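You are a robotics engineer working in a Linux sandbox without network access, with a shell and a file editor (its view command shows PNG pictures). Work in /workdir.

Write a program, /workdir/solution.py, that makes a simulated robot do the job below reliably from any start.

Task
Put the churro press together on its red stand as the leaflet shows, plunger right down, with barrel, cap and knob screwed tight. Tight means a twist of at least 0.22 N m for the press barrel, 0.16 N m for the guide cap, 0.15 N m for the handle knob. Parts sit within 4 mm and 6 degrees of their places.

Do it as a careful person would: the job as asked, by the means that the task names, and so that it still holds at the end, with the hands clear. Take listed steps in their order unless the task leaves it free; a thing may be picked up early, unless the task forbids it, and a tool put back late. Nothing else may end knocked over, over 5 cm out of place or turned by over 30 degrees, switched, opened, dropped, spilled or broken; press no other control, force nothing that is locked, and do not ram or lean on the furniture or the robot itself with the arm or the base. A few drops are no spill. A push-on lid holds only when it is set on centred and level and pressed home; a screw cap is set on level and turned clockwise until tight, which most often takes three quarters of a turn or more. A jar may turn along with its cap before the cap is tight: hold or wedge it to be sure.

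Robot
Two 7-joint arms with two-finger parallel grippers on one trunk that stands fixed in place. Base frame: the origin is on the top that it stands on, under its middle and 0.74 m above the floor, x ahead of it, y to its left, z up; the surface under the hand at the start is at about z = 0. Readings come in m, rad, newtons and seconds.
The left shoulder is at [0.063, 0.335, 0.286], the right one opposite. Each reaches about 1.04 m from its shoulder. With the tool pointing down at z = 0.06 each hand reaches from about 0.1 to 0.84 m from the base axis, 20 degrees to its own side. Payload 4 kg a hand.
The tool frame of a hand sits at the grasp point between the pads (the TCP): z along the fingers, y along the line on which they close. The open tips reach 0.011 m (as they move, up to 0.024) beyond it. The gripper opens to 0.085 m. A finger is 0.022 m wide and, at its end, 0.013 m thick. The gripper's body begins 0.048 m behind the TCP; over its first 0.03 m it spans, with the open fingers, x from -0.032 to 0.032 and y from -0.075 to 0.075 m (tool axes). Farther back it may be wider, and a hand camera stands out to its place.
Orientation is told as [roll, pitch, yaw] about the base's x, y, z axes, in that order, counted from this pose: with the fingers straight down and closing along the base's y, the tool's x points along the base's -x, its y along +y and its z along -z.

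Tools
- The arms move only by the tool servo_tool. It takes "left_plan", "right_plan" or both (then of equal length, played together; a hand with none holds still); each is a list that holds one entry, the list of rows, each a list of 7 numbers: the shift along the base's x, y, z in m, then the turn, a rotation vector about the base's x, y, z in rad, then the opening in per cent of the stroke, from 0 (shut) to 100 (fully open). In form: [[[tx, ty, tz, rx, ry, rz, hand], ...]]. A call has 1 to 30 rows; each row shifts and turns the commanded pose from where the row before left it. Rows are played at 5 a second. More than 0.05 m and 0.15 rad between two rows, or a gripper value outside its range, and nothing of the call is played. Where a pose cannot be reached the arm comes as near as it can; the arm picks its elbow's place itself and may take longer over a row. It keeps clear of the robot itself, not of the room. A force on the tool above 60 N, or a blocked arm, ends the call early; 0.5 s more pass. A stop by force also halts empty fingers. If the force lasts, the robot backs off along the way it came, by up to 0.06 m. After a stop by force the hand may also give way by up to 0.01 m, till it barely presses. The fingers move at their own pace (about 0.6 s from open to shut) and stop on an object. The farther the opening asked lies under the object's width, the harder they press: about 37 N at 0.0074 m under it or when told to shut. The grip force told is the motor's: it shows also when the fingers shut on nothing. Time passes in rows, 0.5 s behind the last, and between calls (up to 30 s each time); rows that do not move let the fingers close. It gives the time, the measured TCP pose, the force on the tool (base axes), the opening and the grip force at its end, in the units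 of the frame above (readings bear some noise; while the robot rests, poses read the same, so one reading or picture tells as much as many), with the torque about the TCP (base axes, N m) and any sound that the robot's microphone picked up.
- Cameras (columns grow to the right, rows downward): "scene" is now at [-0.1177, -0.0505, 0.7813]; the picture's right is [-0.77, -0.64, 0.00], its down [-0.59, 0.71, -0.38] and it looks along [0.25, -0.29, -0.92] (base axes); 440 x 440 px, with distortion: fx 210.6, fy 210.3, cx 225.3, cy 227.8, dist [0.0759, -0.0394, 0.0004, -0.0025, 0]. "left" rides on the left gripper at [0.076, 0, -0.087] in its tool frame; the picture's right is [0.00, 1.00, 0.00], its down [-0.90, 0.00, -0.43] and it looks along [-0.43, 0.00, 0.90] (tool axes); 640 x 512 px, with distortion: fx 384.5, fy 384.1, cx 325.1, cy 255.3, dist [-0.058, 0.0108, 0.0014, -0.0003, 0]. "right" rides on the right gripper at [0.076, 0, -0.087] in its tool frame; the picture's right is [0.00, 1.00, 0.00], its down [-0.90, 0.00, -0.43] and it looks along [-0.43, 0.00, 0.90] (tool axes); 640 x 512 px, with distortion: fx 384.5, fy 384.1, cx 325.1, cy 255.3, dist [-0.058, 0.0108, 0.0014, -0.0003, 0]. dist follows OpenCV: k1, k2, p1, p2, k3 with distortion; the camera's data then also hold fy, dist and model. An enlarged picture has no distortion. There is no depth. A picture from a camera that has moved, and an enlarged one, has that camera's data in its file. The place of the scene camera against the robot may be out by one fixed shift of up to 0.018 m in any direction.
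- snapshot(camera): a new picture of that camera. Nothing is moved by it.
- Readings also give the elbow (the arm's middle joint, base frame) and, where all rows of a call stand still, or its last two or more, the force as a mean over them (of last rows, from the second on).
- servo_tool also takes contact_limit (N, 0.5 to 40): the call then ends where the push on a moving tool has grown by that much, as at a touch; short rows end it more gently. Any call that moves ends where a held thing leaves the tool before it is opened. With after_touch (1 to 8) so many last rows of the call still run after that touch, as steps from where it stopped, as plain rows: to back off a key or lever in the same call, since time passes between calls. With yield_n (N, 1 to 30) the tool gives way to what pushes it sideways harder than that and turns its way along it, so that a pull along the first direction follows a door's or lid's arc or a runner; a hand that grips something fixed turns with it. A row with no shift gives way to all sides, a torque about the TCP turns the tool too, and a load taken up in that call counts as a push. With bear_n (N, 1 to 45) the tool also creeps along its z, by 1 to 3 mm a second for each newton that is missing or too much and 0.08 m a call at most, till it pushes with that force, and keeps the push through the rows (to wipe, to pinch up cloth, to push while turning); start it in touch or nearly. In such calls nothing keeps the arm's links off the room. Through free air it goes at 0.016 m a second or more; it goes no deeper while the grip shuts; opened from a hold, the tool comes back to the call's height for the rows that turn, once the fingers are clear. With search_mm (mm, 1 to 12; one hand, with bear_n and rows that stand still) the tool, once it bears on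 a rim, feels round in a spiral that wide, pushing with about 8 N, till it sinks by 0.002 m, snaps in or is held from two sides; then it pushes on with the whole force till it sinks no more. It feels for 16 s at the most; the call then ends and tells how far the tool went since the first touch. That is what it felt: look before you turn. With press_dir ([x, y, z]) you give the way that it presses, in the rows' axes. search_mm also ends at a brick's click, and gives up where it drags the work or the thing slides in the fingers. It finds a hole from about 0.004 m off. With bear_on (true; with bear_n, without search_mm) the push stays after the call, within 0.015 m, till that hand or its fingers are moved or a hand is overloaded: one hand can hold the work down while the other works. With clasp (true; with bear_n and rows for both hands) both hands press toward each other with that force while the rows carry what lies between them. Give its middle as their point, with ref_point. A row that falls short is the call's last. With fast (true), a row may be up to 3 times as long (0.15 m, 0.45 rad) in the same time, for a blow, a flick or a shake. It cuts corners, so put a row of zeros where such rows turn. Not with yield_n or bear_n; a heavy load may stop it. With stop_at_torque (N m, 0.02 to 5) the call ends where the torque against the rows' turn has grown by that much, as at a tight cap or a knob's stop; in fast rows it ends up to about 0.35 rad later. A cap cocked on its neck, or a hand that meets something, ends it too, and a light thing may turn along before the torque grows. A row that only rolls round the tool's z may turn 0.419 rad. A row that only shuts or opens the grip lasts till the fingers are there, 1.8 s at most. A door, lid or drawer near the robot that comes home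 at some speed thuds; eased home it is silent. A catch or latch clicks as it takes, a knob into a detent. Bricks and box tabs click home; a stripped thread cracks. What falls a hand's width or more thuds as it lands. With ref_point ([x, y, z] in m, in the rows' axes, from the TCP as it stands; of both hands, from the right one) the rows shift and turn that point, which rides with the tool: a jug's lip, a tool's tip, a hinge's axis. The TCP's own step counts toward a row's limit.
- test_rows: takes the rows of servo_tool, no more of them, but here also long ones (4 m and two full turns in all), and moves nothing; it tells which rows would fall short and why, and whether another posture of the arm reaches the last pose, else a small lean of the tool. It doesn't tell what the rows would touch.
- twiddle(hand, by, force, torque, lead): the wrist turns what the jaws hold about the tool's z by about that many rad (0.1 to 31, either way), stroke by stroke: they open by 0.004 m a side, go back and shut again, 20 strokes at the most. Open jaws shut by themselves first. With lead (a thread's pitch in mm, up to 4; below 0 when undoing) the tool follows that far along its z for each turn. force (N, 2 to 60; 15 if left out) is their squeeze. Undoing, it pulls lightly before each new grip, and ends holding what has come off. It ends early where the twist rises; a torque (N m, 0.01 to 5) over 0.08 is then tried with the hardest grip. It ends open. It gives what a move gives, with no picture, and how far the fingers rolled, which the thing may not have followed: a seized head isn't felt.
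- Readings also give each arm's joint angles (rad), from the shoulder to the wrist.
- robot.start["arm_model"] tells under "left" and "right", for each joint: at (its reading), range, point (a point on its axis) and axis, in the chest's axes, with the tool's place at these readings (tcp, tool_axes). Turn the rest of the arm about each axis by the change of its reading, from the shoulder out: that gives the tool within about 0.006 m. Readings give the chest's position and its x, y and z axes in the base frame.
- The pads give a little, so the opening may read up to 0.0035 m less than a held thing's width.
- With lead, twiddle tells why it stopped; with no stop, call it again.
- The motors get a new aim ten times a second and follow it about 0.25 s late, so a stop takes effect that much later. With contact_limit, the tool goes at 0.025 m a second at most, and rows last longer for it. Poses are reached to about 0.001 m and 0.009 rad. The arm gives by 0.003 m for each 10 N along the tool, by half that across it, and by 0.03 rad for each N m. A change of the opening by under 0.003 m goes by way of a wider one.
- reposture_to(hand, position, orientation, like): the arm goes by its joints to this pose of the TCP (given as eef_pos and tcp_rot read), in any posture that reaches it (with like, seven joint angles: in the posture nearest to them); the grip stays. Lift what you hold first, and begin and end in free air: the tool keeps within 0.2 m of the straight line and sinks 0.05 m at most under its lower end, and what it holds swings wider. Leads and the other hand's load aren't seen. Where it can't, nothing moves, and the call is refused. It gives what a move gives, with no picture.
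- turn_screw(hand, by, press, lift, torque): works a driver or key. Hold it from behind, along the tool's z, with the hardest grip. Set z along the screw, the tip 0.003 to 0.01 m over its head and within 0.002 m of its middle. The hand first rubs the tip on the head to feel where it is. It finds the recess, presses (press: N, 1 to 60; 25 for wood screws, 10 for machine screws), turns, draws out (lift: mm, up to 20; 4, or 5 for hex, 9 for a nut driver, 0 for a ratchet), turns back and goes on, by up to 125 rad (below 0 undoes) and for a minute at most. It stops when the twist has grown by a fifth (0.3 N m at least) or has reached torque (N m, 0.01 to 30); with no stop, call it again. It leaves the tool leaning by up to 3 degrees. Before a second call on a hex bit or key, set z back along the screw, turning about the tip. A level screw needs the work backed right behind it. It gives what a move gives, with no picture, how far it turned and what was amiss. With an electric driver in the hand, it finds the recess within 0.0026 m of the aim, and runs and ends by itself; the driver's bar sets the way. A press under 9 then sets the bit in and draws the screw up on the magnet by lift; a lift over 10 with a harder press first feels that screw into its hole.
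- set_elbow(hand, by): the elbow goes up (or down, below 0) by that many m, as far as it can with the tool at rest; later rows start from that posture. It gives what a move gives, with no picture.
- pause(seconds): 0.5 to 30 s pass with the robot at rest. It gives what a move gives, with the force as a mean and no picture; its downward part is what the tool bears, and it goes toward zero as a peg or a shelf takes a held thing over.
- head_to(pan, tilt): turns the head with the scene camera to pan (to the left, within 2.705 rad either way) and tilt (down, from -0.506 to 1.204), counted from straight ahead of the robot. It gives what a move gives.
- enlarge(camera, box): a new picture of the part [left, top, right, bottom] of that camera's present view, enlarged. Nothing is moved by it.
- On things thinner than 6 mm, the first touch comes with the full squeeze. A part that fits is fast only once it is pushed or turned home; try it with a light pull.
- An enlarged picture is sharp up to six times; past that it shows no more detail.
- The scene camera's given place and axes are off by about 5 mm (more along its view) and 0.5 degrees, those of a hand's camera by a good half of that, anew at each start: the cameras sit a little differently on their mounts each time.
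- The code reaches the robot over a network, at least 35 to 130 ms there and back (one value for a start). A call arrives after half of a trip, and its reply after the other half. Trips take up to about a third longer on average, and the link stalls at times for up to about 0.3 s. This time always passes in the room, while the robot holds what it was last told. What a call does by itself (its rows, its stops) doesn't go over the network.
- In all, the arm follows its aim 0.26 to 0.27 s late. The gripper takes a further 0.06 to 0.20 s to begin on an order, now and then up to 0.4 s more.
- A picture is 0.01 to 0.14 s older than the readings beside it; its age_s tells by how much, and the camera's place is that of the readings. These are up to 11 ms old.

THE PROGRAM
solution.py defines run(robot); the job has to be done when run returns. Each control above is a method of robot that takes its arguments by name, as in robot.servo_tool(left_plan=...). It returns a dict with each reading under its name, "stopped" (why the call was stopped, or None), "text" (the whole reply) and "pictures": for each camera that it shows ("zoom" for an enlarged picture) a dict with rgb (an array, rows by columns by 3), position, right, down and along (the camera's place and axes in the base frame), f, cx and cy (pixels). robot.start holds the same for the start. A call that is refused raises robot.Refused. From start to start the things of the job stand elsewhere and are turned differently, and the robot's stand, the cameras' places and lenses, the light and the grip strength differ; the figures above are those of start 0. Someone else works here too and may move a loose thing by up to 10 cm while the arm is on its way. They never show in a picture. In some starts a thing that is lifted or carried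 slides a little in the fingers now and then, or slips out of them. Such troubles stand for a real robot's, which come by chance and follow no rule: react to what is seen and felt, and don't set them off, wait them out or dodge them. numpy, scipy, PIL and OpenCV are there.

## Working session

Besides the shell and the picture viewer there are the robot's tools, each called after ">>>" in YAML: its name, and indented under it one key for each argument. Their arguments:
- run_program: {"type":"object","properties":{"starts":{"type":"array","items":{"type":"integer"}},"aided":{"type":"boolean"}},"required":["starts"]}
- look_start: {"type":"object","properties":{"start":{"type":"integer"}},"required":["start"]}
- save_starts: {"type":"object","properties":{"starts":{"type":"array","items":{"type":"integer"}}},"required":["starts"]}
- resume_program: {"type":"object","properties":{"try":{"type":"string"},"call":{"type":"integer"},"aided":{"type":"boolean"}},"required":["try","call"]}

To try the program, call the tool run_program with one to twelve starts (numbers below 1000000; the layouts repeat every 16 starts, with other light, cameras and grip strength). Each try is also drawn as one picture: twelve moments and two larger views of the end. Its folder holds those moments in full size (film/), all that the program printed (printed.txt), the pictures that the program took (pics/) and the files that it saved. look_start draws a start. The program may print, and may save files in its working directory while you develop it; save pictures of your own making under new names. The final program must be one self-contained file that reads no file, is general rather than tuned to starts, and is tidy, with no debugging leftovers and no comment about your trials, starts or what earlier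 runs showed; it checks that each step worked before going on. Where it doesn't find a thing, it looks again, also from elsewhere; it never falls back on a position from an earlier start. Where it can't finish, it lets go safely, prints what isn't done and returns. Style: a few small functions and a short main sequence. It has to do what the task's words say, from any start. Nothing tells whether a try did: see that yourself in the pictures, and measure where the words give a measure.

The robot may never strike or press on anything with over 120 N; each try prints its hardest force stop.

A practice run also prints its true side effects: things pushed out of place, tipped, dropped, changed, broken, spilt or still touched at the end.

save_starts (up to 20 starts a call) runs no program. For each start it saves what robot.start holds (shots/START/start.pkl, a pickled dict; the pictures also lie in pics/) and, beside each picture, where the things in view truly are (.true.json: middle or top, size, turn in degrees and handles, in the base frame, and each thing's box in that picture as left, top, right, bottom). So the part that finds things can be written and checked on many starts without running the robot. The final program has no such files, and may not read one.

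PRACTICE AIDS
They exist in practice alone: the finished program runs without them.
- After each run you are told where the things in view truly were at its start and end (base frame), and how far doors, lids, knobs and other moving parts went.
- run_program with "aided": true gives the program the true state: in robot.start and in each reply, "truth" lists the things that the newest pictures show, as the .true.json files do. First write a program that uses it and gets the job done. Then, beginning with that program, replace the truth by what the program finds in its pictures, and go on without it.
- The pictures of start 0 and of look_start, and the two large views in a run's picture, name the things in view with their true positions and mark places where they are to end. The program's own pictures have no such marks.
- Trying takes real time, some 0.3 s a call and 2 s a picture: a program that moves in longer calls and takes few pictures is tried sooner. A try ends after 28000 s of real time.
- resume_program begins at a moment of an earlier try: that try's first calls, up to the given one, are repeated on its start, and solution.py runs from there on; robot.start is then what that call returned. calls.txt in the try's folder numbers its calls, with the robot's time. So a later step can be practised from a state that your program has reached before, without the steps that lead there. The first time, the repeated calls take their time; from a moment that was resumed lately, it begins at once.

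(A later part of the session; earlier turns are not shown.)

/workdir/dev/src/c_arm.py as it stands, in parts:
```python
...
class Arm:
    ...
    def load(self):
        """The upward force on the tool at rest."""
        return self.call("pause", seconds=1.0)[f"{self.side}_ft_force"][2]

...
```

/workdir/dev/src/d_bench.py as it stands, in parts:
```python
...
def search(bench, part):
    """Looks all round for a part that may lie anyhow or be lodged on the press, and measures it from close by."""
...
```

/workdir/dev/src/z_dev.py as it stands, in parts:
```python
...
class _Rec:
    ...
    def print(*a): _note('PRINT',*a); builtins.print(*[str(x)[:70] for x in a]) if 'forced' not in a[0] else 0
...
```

```bash
cd /workdir; cat dev/off.py; cat /tmp/t9.py; ls runs/023_start67*
```

```text
import sys,pickle,glob,time,numpy as np,cv2,os
def load():
    g={'__name__':'sol'}
    import types; m=types.ModuleType('sol'); sys.modules['sol']=m
    for f in sorted(glob.glob('/workdir/dev/src/[a-y]_*.py')): exec(compile(open(f).read(),f,'exec'),m.__dict__)
    return m
S=load()
NAMES={'star nozzle':'nozzle','press barrel':'barrel','plunger':'plunger','guide cap':'cap','cross handle':'handle','handle knob':'knob','nozzle rest':'rest'}
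from scipy.spatial.transform import Rotation as Rot
def toolT(r,h='right'): return S.frame(r[h+'_eef_pos'],Rot.from_euler('xyz',r[h+'_tcp_rot']).as_matrix()@np.diag([-1.,1,-1]))
def views_of(run,h='right',m=None):
    L=pickle.load(open(glob.glob(f'/workdir/runs/{run}*/log.pkl')[0],'rb')); mount=S.Camera(); V=[];T={};last=None
    if m is not None: mount.mount=m
    for n,k,r in L:
        if h+'_eef_pos' in r: last=r
        for t in r.get('truth',[]): T.setdefault(NAMES.get(t['name'],t['name']),t)
        if h in r.get('pictures',{}) and last is not None:
            v=S.View(r['pictures'][h],toolT(last,h),last[h+'_width'],mount); v.truth={NAMES.get(t['name'],t['name']):t for t in r.get('truth',[])}; V.append(v)
    return V,T
def tpose(t): return S.frame([t['centre'][0],t['centre'][1],t['foot_top_z'][0]],S.spin(S.UP,np.radians(t['yaw'])))
def draw(v,things,scale=2,box=None):
    im=v.rgb.copy(); im[v.clear==0]=im[v.clear==0]//2+np.array([0,60,0],np.uint8)
    im=cv2.resize(im,None,fx=scale,fy=scale,interpolation=cv2.INTER_CUBIC); allp=[]
    for name,pose in things:
        P,uv,_=v.outline(name,pose,0.003); allp.append(uv)
        for u in ((uv+.5)*scale-.5):
            if abs(u).max()<1e4: cv2.circle(im,tuple(int(x*16) for x in u),14,(0,255,255),-1,cv2.LINE_AA,4)
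    if box:
        c=(np.vstack(allp).min(0)+np.vstack(allp).max(0))/2*scale
        im=cv2.getRectSubPix(im,(box,box),(float(c[0]),float(c[1])))
    return im
def tile(ims,out='/tmp/m.png',W=1800):
    rows=[[]];w=0
    for i in ims:
        if w+i.shape[1]>W and rows[-1]: rows.append([]);w=0
        rows[-1].append(i);w+=i.shape[1]
    H=sum(max(i.shape[0] for i in r) for r in rows); M=np.zeros((H,max(sum(i.shape[1] for i in r) for r in rows),3),np.uint8);y=0
    for r in rows:
        x=0
        for i in r: M[y:y+i.shape[0],x:x+i.shape[1]]=i;x+=i.shape[1]
        y+=max(i.shape[0] for i in r)
    cv2.imwrite(out,M[...,::-1])
RUNS=[os.path.basename(d) for d in sorted(glob.glob('/workdir/runs/018*')+glob.glob('/workdir/runs/020*'))]
def ring_of(T):
    y=T['rest']['centre'][1]; return np.array([0.158,-0.55,0]) if y<-0.6 else np.array([0.208,-0.25 if y>-0.4 else -0.30,0])
def calibrated(run):
    pose,m=pickle.load(open('/workdir/dev/cal.pkl','rb'))[run]; V,T=views_of(run,m=m)
    return V,T,pose
def events(run):
    """yields (kind, name, view, info) for the close pictures of a dev run"""
    L=pickle.load(open(glob.glob(f'/workdir/runs/{run}*/log.pkl')[0],'rb')); cam=S.Camera(); out=[]; last=None; raw=[]
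    for n,k,r in L:
        if n=='mount': cam.mount=r['mount']; stand=r['stand']
    for i,(n,k,r) in enumerate(L):
        if 'right_eef_pos' in r: last=r
        if n=='snapshot':
            v=S.View(r['pictures']['right'],toolT(last),last['right_width'],cam); v.truth={NAMES.get(t['name'],t['name']):t for t in r.get('truth',[])}; v.i=i; v.width=last['right_width']
            out.append(['look',None,v,None])
        if n in('hold','placed'):
            out[-1][0]=n; out[-1][1]=r['name']; out[-1][3]=r
            out[-1][2].fixed=[(S.SHAPES[a],p) for a,p in r['press'].items() if a!=r['name']]
    return out,stand
import sys; sys.path.insert(0,'/workdir/dev')
from off import *
class R: pass
R.start=pickle.load(open(sorted(glob.glob('/workdir/shots/*/start.pkl'))[0],'rb'))
b=S.Bench(R); h=b.hand
def setpose(p,w):
    h.readings['right_eef_pos']=p[:3,3]; h.readings['right_tcp_rot']=Rot.from_matrix(p[:3,:3]@S.FLIP).as_euler('xyz'); h.readings['right_width']=w
log=[]
def mv(p,*a,**k): log.append(p); setpose(p,h.width)
h.move=mv; h.swing=mv
seen=set(); W={}
for run in RUNS:
    n=int(run[9:])%16
    if n in seen: continue
    seen.add(n)
    V,T,st=calibrated(run); b.press={'stand':st}; b.loose={k:tpose(T[k]) for k in S.LOOSE}
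    b.clutter=S.clutter(V,[(S.SHAPES[k],p) for k,p in b.things()],st[:3,3]); line=f'{n:2d}'; t=time.time()
    W[n]=(st,dict(b.loose),b.clutter)
    setpose(h.lookout(0,0.3,0.4),0.085)
    for p in (S.NOZZLE,S.BARREL,S.PLUNGER,S.CAP,S.HANDLE,S.KNOB):
        try:
            f=b.loose[p.name][:3,3]; log.clear()
            b.overlook(h.bearing(f), np.clip(np.linalg.norm((f - h.shoulder)[:2]) + 0.08, 0.28, 0.46)); n0=len(log)-1; log.clear()
            r=S.choose_grasp(b,p); h.opening=p.width+S.PLAY; b.travel(S.shifted(r,S.HOVER)); n1=len(log); log.clear()
            line+=f" |{p.name[:3]} r{np.linalg.norm((f-b.hand.shoulder)[:2])*1e3:3.0f} l{np.degrees(np.arccos(min(1,-r[2,2]))):2.0f} t{np.degrees(S.wrap(S.heading(r[:3,0])-b.hand.bearing(f))):3.0f} c{1e3*S.clearance(r,p.width+S.PLAY,b.points(p.name)):2.0f}"
            b.held=(p.name,S.inverse(r)@b.loose.pop(p.name)); h.opening=0; setpose(h.pose,p.width)
            d=S.setting_direction(b,p,b.held[1]); b.travel(S.over_press(b,b.held[1],p.entry+0.025,d)); n2=len(log); log.clear()
            setpose(S.shifted(S.over_press(b,b.held[1],p.rest,d),S.HOVER),p.width+S.PLAY); b.held=None
            b.press[p.name]=S.frame(b.on_axis(p.home)); h.opening=S.STROKE
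            b.travel(S.shifted(S.grasp_pose(p,b.on_axis(p.home),h.bearing(b.on_axis(0))),S.HOVER))
            line+=f" d{d-h.bearing(b.on_axis(0)):.1f} {n0}{n1}{n2}{len(log)}"
        except S.Failed as e: line+=f' | {e}'; b.held=None; b.loose.pop(p.name,None)
    print(line,round(time.time()-t,1))
pickle.dump(W,open('/workdir/dev/worlds.pkl','wb'))
calls.txt
film
film.png
log.pkl
notes.txt
pics
printed.txt
solution.py
```

```bash
cd /workdir; sed -n '/search handle/,$p' runs/023_start69/notes.txt | cut -c1-260 | head -40; echo; grep -n -B8 -A3 'left the tool' runs/023_start72/notes.txt | cut -c1-260 | head -70
```

```text
 544    0.0 search handle [ 251.6 -440.3    0. ] ax [0. 0.] yaw 79 tilt 0 mid [ 252. -440.   10.] {'centre': [0.252, -0.44, 0.01], 'yaw': -101.0, 'tilt': 0, 'foot_top_z': [0.0, 0.019]}
 544    0.0 == grasp handle [ 251.6 -440.3    0. ] ax [0. 0.] yaw 79 slant 46 lean 46 turn 109 room 16 16
 548    0.0 close handle 0.5 [0.52] moved [0.4 1.7] [ 252.1 -438.6    0. ] ax [0. 0.] yaw 79 {'centre': [0.252, -0.44, 0.01], 'yaw': -101.0, 'tilt': 0, 'foot_top_z': [0.0, 0.019]}
 550 1160.7    . servo_tool {'contact_limit': 4}  [ 253.4 -428.6   27.8] F [0.2, 0.6, 0.0] w 0.0402  []
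 558    0.0 hold handle moved [-2.3 -0.1  1.9] [0.1 0.3 0. ] sup [[0.13], [0.05]] w 0.0222 [ 252.  -441.6    0.3] ax [ 0.  -0.3] yaw 79 {'centre': [0.252, -0.44, 0.01], 'yaw': -101.0, 'tilt': 0, 'foot_top_z': [0.0, 0.019]}
 560 1172.7    . servo_tool {}  [ 253.9 -430.6   96.4] F [-0.2, -0.1, 0.5] w 0.0001  ['stopped in row 1 (right hand): the held thing left the tool']
 560 1172.7 PRINT handle: a move was stopped: stopped in row 1 (right hand): the held thing left the tool; the commanded pose is now the measured one
 561 1174.3    . pause {}  [ 253.9 -430.6   96.5] F [0.5, 0.9, -0.2] w 0.0001  []
 572    0.0 placed handle False [0.06]  {'centre': [0.251, -0.441, 0.01], 'yaw': -100.0, 'tilt': 0, 'foot_top_z': [0.0, 0.019]}
 594    0.0 find handle 0.54 ('[ 250.6 -440.7    0. ] ax [0. 0.] yaw 80', 0)
 603    0.0 find handle 0.55 ('[ 251.  -440.9    0. ] ax [0. 0.] yaw 79', 0)
 603    0.0 find handle 0.57 ('[ 241.9 -438.7   15.1] ax [55.2 -9.8] yaw 80', 102)
 603    0.0 search handle [ 251.  -440.9    0. ] ax [0. 0.] yaw 79 tilt 0 mid [ 251. -441.   10.] {'centre': [0.251, -0.441, 0.01], 'yaw': -100.0, 'tilt': 0, 'foot_top_z': [0.0, 0.019]}
 603    0.0 == grasp handle [ 251.  -440.9    0. ] ax [0. 0.] yaw 79 slant 46 lean 46 turn 110 room 16 16
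 607    0.0 close handle 0.55 [0.57] moved [0.2 0.9] [ 251.2 -440.     0. ] ax [0. 0.] yaw 80 {'centre': [0.251, -0.441, 0.01], 'yaw': -100.0, 'tilt': 0, 'foot_top_z': [0.0, 0.019]}
 609 1276.2    . servo_tool {'contact_limit': 4}  [ 250.  -429.3   28. ] F [0.2, 0.2, -0.2] w 0.0397  []
 617    0.0 hold handle moved [-0.9 -0.1  1.3] [ 0.1 -0.1 -0.1] sup [[0.14], [0.08]] w 0.022 [ 251.6 -441.7   -0.3] ax [0.2 0.1] yaw 80 {'centre': [0.252, -0.441, 0.01], 'yaw': -100.0, 'tilt': 0, 'foot_top_z': [0.0, 0.019]}
 619 1287.7    . servo_tool {}  [ 254.7 -430.7   97.7] F [-0.2, 0.5, 0.1] w 0.0  ['stopped in row 1 (right hand): the held thing left the tool']
 619 1287.7 PRINT handle: a move was stopped: stopped in row 1 (right hand): the held thing left the tool; the commanded pose is now the measured one
 620 1289.4    . pause {}  [ 254.6 -430.6   97.7] F [-0.4, 0.1, 0.3] w 0.0  []
 631    0.0 placed handle False [0.07]  {'centre': [0.231, -0.436, 0.01], 'yaw': -85.0, 'tilt': 0, 'foot_top_z': [0.0, 0.019]}
 653    0.0 find handle 0.61 ('[ 230.7 -436.5    0. ] ax [0. 0.] yaw 96', 0)
 662    0.0 find handle 0.5 ('[ 231.1 -436.6    0. ] ax [0. 0.] yaw 95', 0)
 662    0.0 find handle 0.6 ('[ 221.6 -437.8   15.3] ax [55.6  5.5] yaw 96', 103)
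 662    0.0 search handle [ 221.6 -437.8   15.3] ax [55.6  5.5] yaw 96 tilt 103 mid [ 231. -437.   13.] {'centre': [0.231, -0.436, 0.01], 'yaw': -85.0, 'tilt': 0, 'foot_top_z': [0.0, 0.019]}
 662    0.0 PRINT handle: there is no room to grip the handle
 663 1385.6    . pause {}  [ 219.  -494.3  300.7] F [-0.5, -0.1, 0.6] w 0.0854  []
 685    0.0 find handle 0.61 ('[ 230.7 -436.5    0. ] ax [0. 0.] yaw 96', 0)
 694    0.0 find handle 0.51 ('[ 231.  -436.6    0. ] ax [0. 0.] yaw 96', 0)
 694    0.0 find handle 0.61 ('[ 221.4 -437.7   15.1] ax [55.5  5.5] yaw 96', 103)
 694    0.0 search handle [ 221.4 -437.7   15.1] ax [55.5  5.5] yaw 96 tilt 103 mid [ 231. -437.   13.] {'centre': [0.231, -0.436, 0.01], 'yaw': -85.0, 'tilt': 0, 'foot_top_z': [0.0, 0.019]}
 694    0.0 PRINT handle: there is no room to grip the handle
 695 1451.0    . pause {}  [ 219.4 -496.   300.7] F [0.7, -0.1, 0.3] w 0.0854  []
 718    0.0 find handle 0.59 ('[ 230.6 -436.2    0. ] ax [0. 0.] yaw 96', 0)
 727    0.0 find handle 0.5 ('[ 230.9 -436.7    0. ] ax [0. 0.] yaw 95', 0)
 727    0.0 find handle 0.61 ('[ 221.5 -437.3   15.8] ax [55.5  5.5] yaw 96', 103)
 727    0.0 search handle [ 221.5 -437.3   15.8] ax [55.5  5.5] yaw 96 tilt 103 mid [ 231. -436.   14.] {'centre': [0.231, -0.436, 0.01], 'yaw': -85.0, 'tilt': 0, 'foot_top_z': [0.0, 0.019]}
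 727    0.0 PRINT handle: there is no room to grip the handle
 728 1520.7    . pause {}  [ 220.  -494.9  299.9] F [0.1, 0.4, 0.0] w 0.0854  []
 730 1523.8 PRINT not done: handle, knob (the handle could not be put in)

49- 109  241.4    . pause {}  [ 211.8 -298.9  160.9] F [-0.2, 0.1, -1.7] w 0.0442  []
50- 110  247.9    . servo_tool {'contact_limit': 4}  [ 212.3 -298.7  120.3] F [-0.6, -0.4, 0.8] w 0.0442  ['stopped in row 29 (right hand): TOUCH']
51- 110  247.9 lower nozzle True [ 208.7 -300.2   60.1] ax [-0.  -0.1] yaw -91 off [0.6 0.2]
52- 115    0.0 placed nozzle True [0.76] [ 208.  -300.4   56.8] ax [-0.3 -0.1] yaw -91 {'centre': [0.208, -0.3, 0.082], 'yaw': 55.0, 'tilt': 0, 'foot_top_z': [0.057, 0.106]}
53- 120    0.0 == grasp barrel [ 188.2 -481.6    0. ] ax [0. 0.] yaw -0 slant 8 lean 8 turn 0 room 50 50
54- 123    0.0 close barrel 0.55 [0.57] moved [ 0.1 -0.2] [ 188.3 -481.8    0. ] ax [0. 0.] yaw -0 {'centre': [0.188, -0.481, 0.058], 'yaw': 155.0, 'tilt': 0, 'foot_top_z': [0.0, 0.115]}
55- 125  268.9    . servo_tool {'contact_limit': 4}  [ 188.2 -480.8  100.4] F [0.7, 0.1, 1.0] w 0.0723  []
56- 132    0.0 hold barrel moved [-0.6  0.5  0.9] [ 0.1  0.1 -0. ] sup [[0.56], [0.56]] w 0.0539 [ 187.7 -481.4   -0.8] ax [-0.1 -0. ] yaw -0 {'centre': [0.188, -0.481, 0.058], 'yaw': 155.0, 'tilt': 0, 'foot_top_z': [0.0, 0.115]}
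57: 133  276.9    . servo_tool {}  [ 189.5 -482.7  171.2] F [-0.2, 0.1, 0.0] w 0.0  ['stopped in row 6 (right hand): the held thing left the tool']
58: 133  276.9 PRINT barrel: a move was stopped: stopped in row 6 (right hand): the held thing left the tool; the commanded pose is now the measured one
59- 134  278.6    . pause {}  [ 189.5 -482.7  171.2] F [0.2, 0.3, 0.8] w 0.0  []
60- 144    0.0 placed barrel False [0.14]  {'centre': [0.19, -0.483, 0.058], 'yaw': 158.0, 'tilt': 0, 'foot_top_z': [0.0, 0.115]}
61- 166    0.0 find barrel 0.62 ('[ 190.1 -483.2    0. ] ax [0. 0.] yaw -0', 0)
--
73- 223    0.0 find barrel 0.42 ('[ 104.  -503.5   27. ] ax [49.7 28.5] yaw 120', 90)
74- 232    0.0 find barrel 0.34 ('[ 104.  -503.4   27. ] ax [49.7 28.5] yaw 120', 90)
75- 232    0.0 find barrel 0.35 ('[ 104.  -503.4   27.2] ax [49.8 28.4] yaw 120', 90)
76- 232    0.0 search barrel [ 104.  -503.4   27. ] ax [49.7 28.5] yaw 120 tilt 90 mid [ 153. -475.   27.] {'centre': [0.154, -0.474, 0.027], 'yaw': 120.0, 'tilt': 90, 'foot_top_z': [-0.011, 0.065]}
77- 232    0.0 == grasp barrel [ 104.  -503.4   27. ] ax [49.7 28.5] yaw 120 slant 35 lean -55 turn 106 room 14 50
78- 236    0.0 close barrel 0.34 [0.65] moved [ 0.8 -0.1] [ 104.7 -503.5   27. ] ax [49.7 28.5] yaw 120 {'centre': [0.154, -0.474, 0.027], 'yaw': 120.0, 'tilt': 90, 'foot_top_z': [-0.011, 0.065]}
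79- 238  516.8    . servo_tool {'contact_limit': 4}  [ 191.7 -454.1   36. ] F [0.8, -0.2, 0.2] w 0.0724  []
80- 246    0.0 hold barrel moved [0.1 0.7 0.3] [-0.  -0.2  0.2] sup [[0.6], [0.6]] w 0.0526 [ 105.  -504.2   26.9] ax [49.8 28.4] yaw 120 {'centre': [0.154, -0.475, 0.027], 'yaw': 120.0, 'tilt': 90, 'foot_top_z': [-0.011, 0.064]}
81: 247  526.5    . servo_tool {}  [ 191.4 -453.7  106.3] F [-0.5, 0.1, 0.8] w 0.0  ['stopped in row 6 (right hand): the held thing left the tool']
82: 247  526.5 PRINT barrel: a move was stopped: stopped in row 6 (right hand): the held thing left the tool; the commanded pose is now the measured one
83- 248  528.1    . pause {}  [ 191.4 -453.7  106.3] F [0.6, -0.7, -0.9] w 0.0  []
84- 259    0.0 placed barrel False [0.12]  {'centre': [0.166, -0.469, 0.027], 'yaw': 119.0, 'tilt': 90, 'foot_top_z': [-0.011, 0.065]}
85- 281    0.0 find barrel 0.4 ('[ 115.7 -497.    27. ] ax [50.3 27.5] yaw 119', 90)
```

```bash
cd /workdir; grep -l 'left the tool' runs/*/notes.txt runs/*/printed.txt 2>/dev/null; ls runs | wc -l; ls runs | cut -c1-3 | uniq -c; cat runs/023_start86/printed.txt; tail -20 runs/023_start86/notes.txt | cut -c1-250
```

```text
runs/022_start53/notes.txt
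runs/023_start69/notes.txt
runs/023_start72/notes.txt
runs/017_start12/printed.txt
runs/022_start53/printed.txt
62
      1 002
      1 003
      1 004
      1 005
      1 006
      1 007
      1 008
      1 009
      1 010
      1 011
      1 012
      1 013
      1 014
      1 015
      1 016
      1 017
      6 018
      1 019
     12 020
      3 021
     12 022
     12 023
nozzle: the nozzle sits too crooked in the fingers
not done: the handle is not seen right down and across the stand
 636    0.0 find knob 0.5 ('[ 246.1 -170.8   14.6] ax [ 42.9 -38. ] yaw 48', 90)
 636    0.0 find knob 0.53 ('[ 246.2 -170.5   15.9] ax [ 42.5 -38.3] yaw 48', 92)
 636    0.0 search knob [ 246.1 -170.8   14.6] ax [ 42.9 -38. ] yaw 48 tilt 90 mid [ 257. -180.   15.] {'centre': [0.257, -0.181, 0.015], 'yaw': -131.0, 'tilt': 90, 'foot_top_z': [-0.004, 0.035]}
 636    0.0 == grasp knob [ 246.1 -170.8   14.6] ax [ 42.9 -38. ] yaw 48 slant 25 lean -65 turn -82 room 10 20
 639    0.0 close knob 0.56 [0.57] moved [-0.4  0.2] [ 245.8 -170.6   14.6] ax [ 43.1 -37.8] yaw 49 {'centre': [0.257, -0.181, 0.015], 'yaw': -131.0, 'tilt': 90, 'foot_top_z': [-0.004, 0.035]}
 641 1326.7    . servo_tool {'contact_limit': 4}  [ 268.  -191.4   27.7] F [-0.7, -0.3, -0.1] w 0.0473  []
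 649    0.0 hold knob moved [-0.3  0.3 -1.1] [-0.1  0.7  0.1] sup [[0.27], [0.34]] w 0.0297 [ 245.7 -171.1   15.5] ax [ 43.1 -37.8] yaw 49 {'centre': [0.257, -0.181, 0.016], 'yaw': -132.0, 'tilt': 90, 'foot_top_z': [-0.004, 0.035]}
 656    0.0 hold knob moved [-1.3 -0.6 -0.3] [ 0.3 -0.1  0.2] sup [[0.27], [0.41]] w 0.0297 [ 206.5 -300.3  295. ] ax [0.2 0.2] yaw 170 {'centre': [0.207, -0.3, 0.311], 'yaw': -78.0, 'tilt': 1, 'foot_top_z': [0.296, 0.325]}
 662 1357.2    . pause {}  [ 206.3 -312.3  305. ] F [0.4, 0.9, 0.0] w 0.0297  []
 663 1359.5    . servo_tool {'contact_limit': 4}  [ 206.5 -312.9  297.8] F [0.4, 0.2, 0.3] w 0.0297  ['stopped in row 7 (right hand): TOUCH']
 663 1359.5 lower knob True [ 208.2 -300.7  267.9] ax [ 0.1 -0.1] yaw 170 off [ 0.7 -1. ]
 664 1362.1    . servo_tool {'bear_n': 4}  [ 206.3 -312.8  297.6] F [-1.7, -0.6, 2.8] w 0.0297  []
 667 1365.3    . pause {}  [ 206.1 -312.6  300.5] F [-0.1, -0.4, -2.2] w 0.0297  []
 668 1366.7    . servo_tool {'contact_limit': 4}  [ 206.1 -312.8  297.7] F [-0.3, -0.4, 2.1] w 0.0297  []
 668 1366.7 lower knob True [ 207.9 -300.6  267.8] ax [-0.1 -0.2] yaw 170 off [ 0.4 -0.9]
 668 1366.7 caught True 0.0
 674    0.0 placed knob True [0.56] [ 207.5 -299.9  268.6] ax [ 0.5 -0.4] yaw 170 {'centre': [0.208, -0.3, 0.283], 'yaw': -78.0, 'tilt': 0, 'foot_top_z': [0.269, 0.298]}
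 684    0.0 placed handle False [0.13]  {'centre': [0.209, -0.3, 0.254], 'yaw': -18.0, 'tilt': 0, 'foot_top_z': [0.244, 0.263]}
 685    0.0 PRINT not done: the handle is not seen right down and across the stand
 685    0.0 end cpu 408
```

```bash
cd /workdir; cat > /tmp/sl.py <<'E'
import pickle,sys,numpy as np,glob
def show(run,a,b):
    L=pickle.load(open(glob.glob(f'/workdir/runs/{run}*/log.pkl')[0],'rb'))
    for i in range(a,b):
        n,k,r=L[i]
        if 'right_eef_pos' in r:
            rows=k.get('right_plan',[[]])[0]
            print(i,n,len(rows),r['time_s'],np.round(np.array(r['right_eef_pos'])*1e3,1),'w',r['right_width'],'gf',r['right_gripper_force'],'F',r['right_ft_force'],'T',r['right_ft_torque'],r['stopped'], [l for l in r['text'].split('\n') if 'sound' in l or 'heard' in l or 'thud' in l])
        else: print(i,n)
show('023_start69',549,562); print(); show('023_start69',608,621); print(); show('023_start72',124,135); print(); show('023_start72',237,249)
E
python3 /tmp/sl.py; grep -h -E 'hold (barrel|handle)' runs/02[23]*/notes.txt | awk '{for(i=1;i<=NF;i++) if($i=="w") print $4,$(i+1)}' | sort | uniq -c | tr '\n' ';'
```

```text
549 servo_tool 13 1160.7 [ 253.4 -428.6   27.8] w 0.0402 gf 0.1 F [0.2, 0.6, 0.0] T [-0.03, 0.01, -0.01] None []
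550 servo_tool 1 1161.5 [ 253.5 -428.5   27.9] w 0.0402 gf 0.0 F [-0.1, -0.7, -0.3] T [0.01, 0.02, 0.0] None []
551 servo_tool 1 1162.4 [ 254.2 -428.8   27.2] w 0.0402 gf 0.1 F [0.0, 0.0, -0.8] T [0.01, 0.0, -0.05] None []
552 servo_tool 1 1163.2 [ 254.4 -428.7   27.3] w 0.0402 gf 0.0 F [0.0, -0.3, 0.3] T [0.02, -0.02, 0.01] None []
553 servo_tool 1 1164.1 [ 254.4 -428.7   27.3] w 0.0402 gf 0.1 F [-0.5, 1.0, 0.1] T [-0.04, -0.04, 0.01] None []
554 servo_tool 3 1165.7 [ 254.7 -428.8   28.1] w 0.0222 gf 30.9 F [0.5, 0.5, -0.4] T [0.01, -0.01, -0.03] None []
555 servo_tool 1 1166.5 [ 254.7 -428.8   28.1] w 0.0222 gf 30.8 F [0.5, -0.1, 0.7] T [-0.01, 0.0, 0.0] None []
556 snapshot
557 hold
558 servo_tool 6 1169.8 [ 253.9 -430.6   96.7] w 0.0001 gf 20.9 F [-0.1, 0.4, 0.0] T [0.0, 0.04, -0.01] None []
559 servo_tool 12 1172.7 [ 253.9 -430.6   96.4] w 0.0001 gf 21.9 F [-0.2, -0.1, 0.5] T [-0.02, 0.01, 0.01] stopped in row 1 (right hand): the held thing left the tool; the commanded pose is now the measured one []
560 pause 0 1174.3 [ 253.9 -430.6   96.5] w 0.0001 gf 21.6 F [0.5, 0.9, -0.2] T [-0.01, -0.02, -0.03] None []
561 servo_tool 5 1176.9 [ 253.1 -430.7  216.1] w 0.0856 gf 0.0 F [0.8, 0.8, 1.1] T [-0.02, 0.0, 0.02] None []

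608 servo_tool 13 1276.2 [ 250.  -429.3   28. ] w 0.0397 gf 0.0 F [0.2, 0.2, -0.2] T [0.02, 0.0, 0.01] None []
609 servo_tool 1 1277.1 [ 253.  -429.7   27.9] w 0.0397 gf 0.1 F [0.9, -0.2, 0.0] T [0.02, -0.01, 0.0] None []
610 servo_tool 1 1277.9 [ 253.  -429.9   28. ] w 0.0397 gf 0.0 F [0.0, 0.3, 0.6] T [0.0, -0.01, -0.01] None []
611 servo_tool 1 1278.8 [ 253.4 -430.7   27. ] w 0.0397 gf 0.1 F [0.3, -0.2, 0.0] T [0.0, -0.02, 0.0] None []
612 servo_tool 1 1279.6 [ 253.5 -430.7   27.1] w 0.0397 gf 0.0 F [-0.1, -0.3, -0.5] T [-0.04, 0.01, 0.01] None []
613 servo_tool 3 1281.3 [ 253.5 -430.7   27. ] w 0.022 gf 31.1 F [-0.2, -0.2, 0.0] T [0.01, 0.02, 0.0] None []
614 servo_tool 1 1282.2 [ 253.5 -430.7   27. ] w 0.022 gf 31.0 F [-0.2, 0.8, 0.1] T [0.01, 0.01, 0.02] None []
615 snapshot
616 hold
617 servo_tool 6 1285.3 [ 254.5 -430.8   98. ] w 0.0 gf 25.0 F [0.2, -0.8, -0.5] T [0.03, -0.01, 0.02] None []
618 servo_tool 12 1287.7 [ 254.7 -430.7   97.7] w 0.0 gf 25.2 F [-0.2, 0.5, 0.1] T [0.01, 0.05, 0.03] stopped in row 1 (right hand): the held thing left the tool; the commanded pose is now the measured one []
619 pause 0 1289.4 [ 254.6 -430.6   97.7] w 0.0 gf 25.5 F [-0.4, 0.1, 0.3] T [-0.01, 0.0, 0.01] None []
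620 servo_tool 5 1291.8 [ 252.8 -432.5  216.8] w 0.0854 gf 0.1 F [0.3, -0.8, -0.4] T [-0.01, 0.02, 0.03] None []

124 servo_tool 13 268.9 [ 188.2 -480.8  100.4] w 0.0723 gf 0.1 F [0.7, 0.1, 1.0] T [0.01, 0.01, -0.01] None []
125 servo_tool 1 269.7 [ 188.3 -482.5  100.6] w 0.0723 gf 0.0 F [0.5, 0.4, -0.2] T [-0.02, -0.01, 0.03] None []
126 servo_tool 1 270.7 [ 189.4 -483.   101.6] w 0.0723 gf 0.0 F [-0.4, 0.3, 0.1] T [-0.01, -0.01, -0.01] None []
127 servo_tool 1 271.5 [ 188.6 -482.3  101.4] w 0.0723 gf 0.1 F [-0.3, -0.4, 0.1] T [0.0, 0.0, 0.01] None []
128 servo_tool 3 273.2 [ 188.7 -482.1  101.4] w 0.0539 gf 32.5 F [0.1, 0.8, 2.9] T [0.0, 0.0, -0.09] None []
129 servo_tool 1 274.0 [ 188.7 -482.1  101.4] w 0.0539 gf 32.7 F [0.3, 0.3, 3.2] T [-0.01, 0.05, 0.02] None []
130 snapshot
131 hold
132 servo_tool 6 276.9 [ 189.5 -482.7  171.2] w 0.0 gf 27.0 F [-0.2, 0.1, 0.0] T [0.02, 0.02, -0.03] stopped in row 6 (right hand): the held thing left the tool; the commanded pose is now the measured one []
133 pause 0 278.6 [ 189.5 -482.7  171.2] w 0.0 gf 26.9 F [0.2, 0.3, 0.8] T [0.02, 0.02, 0.0] None []
134 servo_tool 13 282.0 [ 208.2 -300.4  294.5] w 0.085 gf 0.1 F [-0.2, -0.1, -0.8] T [0.01, 0.03, 0.02] None []

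237 servo_tool 13 516.8 [ 191.7 -454.1   36. ] w 0.0724 gf 0.1 F [0.8, -0.2, 0.2] T [0.01, -0.04, -0.02] None []
238 servo_tool 1 517.6 [ 192.3 -453.3   37.3] w 0.0724 gf 0.0 F [0.5, 0.3, 0.6] T [-0.01, -0.02, -0.01] None []
239 servo_tool 1 518.5 [ 192.3 -453.4   35.8] w 0.0724 gf 0.0 F [-0.1, -0.4, -0.3] T [0.03, 0.01, -0.04] None []
240 servo_tool 1 519.3 [ 192.3 -453.5   35.9] w 0.0724 gf 0.0 F [-0.8, 0.8, -0.3] T [-0.01, -0.01, -0.02] None []
241 servo_tool 1 520.2 [ 192.3 -453.5   35.9] w 0.0724 gf 0.2 F [0.5, 0.6, -0.7] T [-0.03, 0.01, 0.04] None []
242 servo_tool 3 522.4 [ 191.6 -454.    35.9] w 0.0526 gf 32.9 F [0.2, 0.3, 0.0] T [-0.05, 0.05, 0.01] None []
243 servo_tool 1 523.2 [ 191.6 -454.    35.9] w 0.0526 gf 32.6 F [-0.3, 0.1, 0.0] T [0.0, -0.03, -0.01] None []
244 snapshot
245 hold
246 servo_tool 6 526.5 [ 191.4 -453.7  106.3] w 0.0 gf 27.4 F [-0.5, 0.1, 0.8] T [-0.01, 0.02, 0.02] stopped in row 6 (right hand): the held thing left the tool; the commanded pose is now the measured one []
247 pause 0 528.1 [ 191.4 -453.7  106.3] w 0.0 gf 26.6 F [0.6, -0.7, -0.9] T [0.04, -0.02, 0.01] None []
248 servo_tool 3 531.2 [ 191.9 -453.4  166.4] w 0.0854 gf 0.1 F [-0.2, 1.0, -0.1] T [-0.07, 0.02, 0.04] None []
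      5 barrel 0.0526;      4 barrel 0.0532;      9 barrel 0.0533;      6 barrel 0.0534;      8 barrel 0.0535;      6 barrel 0.0536;      1 barrel 0.0537;      7 barrel 0.0538;      7 barrel 0.0539;      2 barrel 0.0541;      3 barrel 0.0542;      1 handle 0.0217;     10 handle 0.0218;     14 handle 0.022;      8 handle 0.0221;      7 handle 0.0222;
```

```bash
cd /workdir; grep -B6 -A3 'left the tool' runs/022_start53/notes.txt | cut -c1-220 | head -30; cat runs/017_start12/printed.txt | grep -B6 -A3 'left the tool' | cut -c1-220 | head -40; grep -h 'hold ' runs/02[0-3]*/notes.txt | python3 -c "
import sys,re
import numpy as np
for l in sys.stdin:
    m=re.search(r'hold (\w+) moved \[(.*?)\] \[(.*?)\]',l)
    if not m: continue
    a=np.array(m.group(2).split(),float); b=np.array(m.group(3).split(),float)
    if np.abs(a).max()>3.0 or np.abs(b).max()>3: print(l[:150])
" | head -50
```

```text
 172    0.0 close plunger 0.36 [0.45] moved [-0.2 -0.1] [ 157.1 -550.4  106. ] ax [-0.2 -0.4] yaw 41 {'centre': [0.157, -0.55, 0.189], 'yaw': -24.0, 'tilt': 0, 'foot_top_z': [0.106, 0.271]}
 172    0.0 placed plunger True
 177    0.0 == grasp cap [ 272.5 -298.8    0. ] ax [0. 0.] yaw 0 lean 8 turn 0 room 41 23
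 180    0.0 close cap 0.64 [0.67] moved [1. 1.] [ 273.5 -297.8    0. ] ax [0. 0.] yaw 0 {'centre': [0.274, -0.298, 0.015], 'yaw': -58.0, 'tilt': 0, 'foot_top_z': [0.0, 0.029]}
 182  368.2    . servo_tool {'contact_limit': 4}  [ 274.1 -297.4   39.1] F [0.7, 0.0, 0.0] w 0.0563  []
 190    0.0 hold cap moved [-0.2  0.3  0.3] [-0.1 -0.1  0. ] sup [[0.66], [0.66]] w 0.0374 [ 273.2 -297.7   -0.3] ax [0.1 0.2] yaw 0 {'centre': [0.274, -0.297, 0.015], 'yaw': -58.0, 'tilt': 0, 'foot_top_z': [0.0, 0.029]}
 192  378.6    . servo_tool {}  [ 281.4 -353.3  157.6] F [0.0, -0.3, 0.4] w 0.0  ['stopped in row 9 (right hand): the held thing left the tool']
 192  378.6 PRINT cap: a move was stopped: stopped in row 9 (right hand): the held thing left the tool; the commanded pose is now the measured one
 193  380.2    . pause {}  [ 281.  -352.1  157.6] F [-0.3, 1.3, 0.5] w 0.0  []
 213    0.0 find cap 0.63 [ 277.6 -329.9    0. ] ax [0. 0.] yaw 0
 223    0.0 find cap 0.64 [ 277.9 -329.5   12.2] ax [-0.2 -0.7] yaw 0
STOP stopped in row 6 (right hand): the force on the tool changed by as much as was asked; the commanded pose now lies on the row's line, as far along as the tool got
cross handle off [ 0.1 -0.3] yaw 98 -> at [-0.1 -0.3] above in 17.9 F [1.2, -4.1, -2.9] t 496.0
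       [('cross handle', [0.157, -0.549, 0.254], 22.0, 1)]
STOP stopped in row 6 (right hand): the force on the tool changed by as much as was asked; the commanded pose now lies on the row's line, as far along as the tool got
cross handle off [-0.1 -0.1] yaw 107 -> at [-0.1 -0.3] above in 17.8 F [0.1, -2.2, -1.7] t 501.9
       [('cross handle', [0.157, -0.549, 0.254], 31.0, 1)]
STOP stopped in row 4 (right hand): the held thing left the tool; the commanded pose is now the measured one
STOP stopped in row 5 (right hand): the force on the tool changed by as much as was asked; the commanded pose now lies on the row's line, as far along as the tool got
   | right joints allow a turn about the tool's z of: [3.316, -5.061] | stops so far: 3, the hardest at 78 N
   | stops so far: 3, the hardest at 78 N | fingers rolled: -14.329 | strokes: 6
  86    0.0 hold barrel moved [-0.6  0.   4.3] [-0.3  0.6  0.1] sup [[0.38], [0.38]] w 0.054 [ 121.4 -449.9   -3.8] ax [-0.   0.7] yaw -0 {'centre': [
 160    0.0 hold plunger moved [-0.4 -0.1  4. ] [ 0. -0.  0.] sup [[0.61], [0.61]] w 0.0115 [172.4 -94.4  -3.9] ax [0.1 0. ] yaw 0 {'centre': [0.173, 
 319    0.0 hold knob moved [-1.5 -0.3  3.3] [ 0.1  1.  -0. ] sup [[0.43], [0.48]] w 0.0288 [208.8 -17.5  -3.3] ax [ 0.7 -0.7] yaw 0 {'centre': [0.209
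 391    0.0 hold barrel moved [-2.6 -0.   4.8] [-0.1  7.1 -0.2] sup [[0.22], [0.39]] w 0.0535 [ 171.4 -548.9  126.2] ax [-7.   0.2] yaw 93 {'centre': 
 417    0.0 hold barrel moved [ 1.6 -0.3 -9.4] [  0.5 -14.7   0.7] sup [[0.26], [0.35]] w 0.0526 [ 135.3 -547.7  109.3] ax [13.8  0.1] yaw 93 {'centre
 197    0.0 hold barrel moved [4.7 0.4 8.5] [ 0.1 31.7 -0.2] sup [[0.26], [0.72]] w 0.0536 [ 201.9 -193.9  143.4] ax [  3.4 -29.8] yaw -173 {'centre':
 175    0.0 hold nozzle moved [ 2.  -0.4 -1.6] [-0.3 -3.8  0.7] sup [[0.1], [0.16]] w 0.0448 [ 148.9 -643.     8.3] ax [-5.8 43. ] yaw -172 {'centre':
  46    0.0 hold nozzle moved [ 0.9  0.4 -1.1] [-0.6 -8.5  0.2] sup [[0.35], [0.14]] w 0.0445 [ 279.1 -476.2    1.3] ax [ 2.1 -8.2] yaw 0 {'centre': [
```

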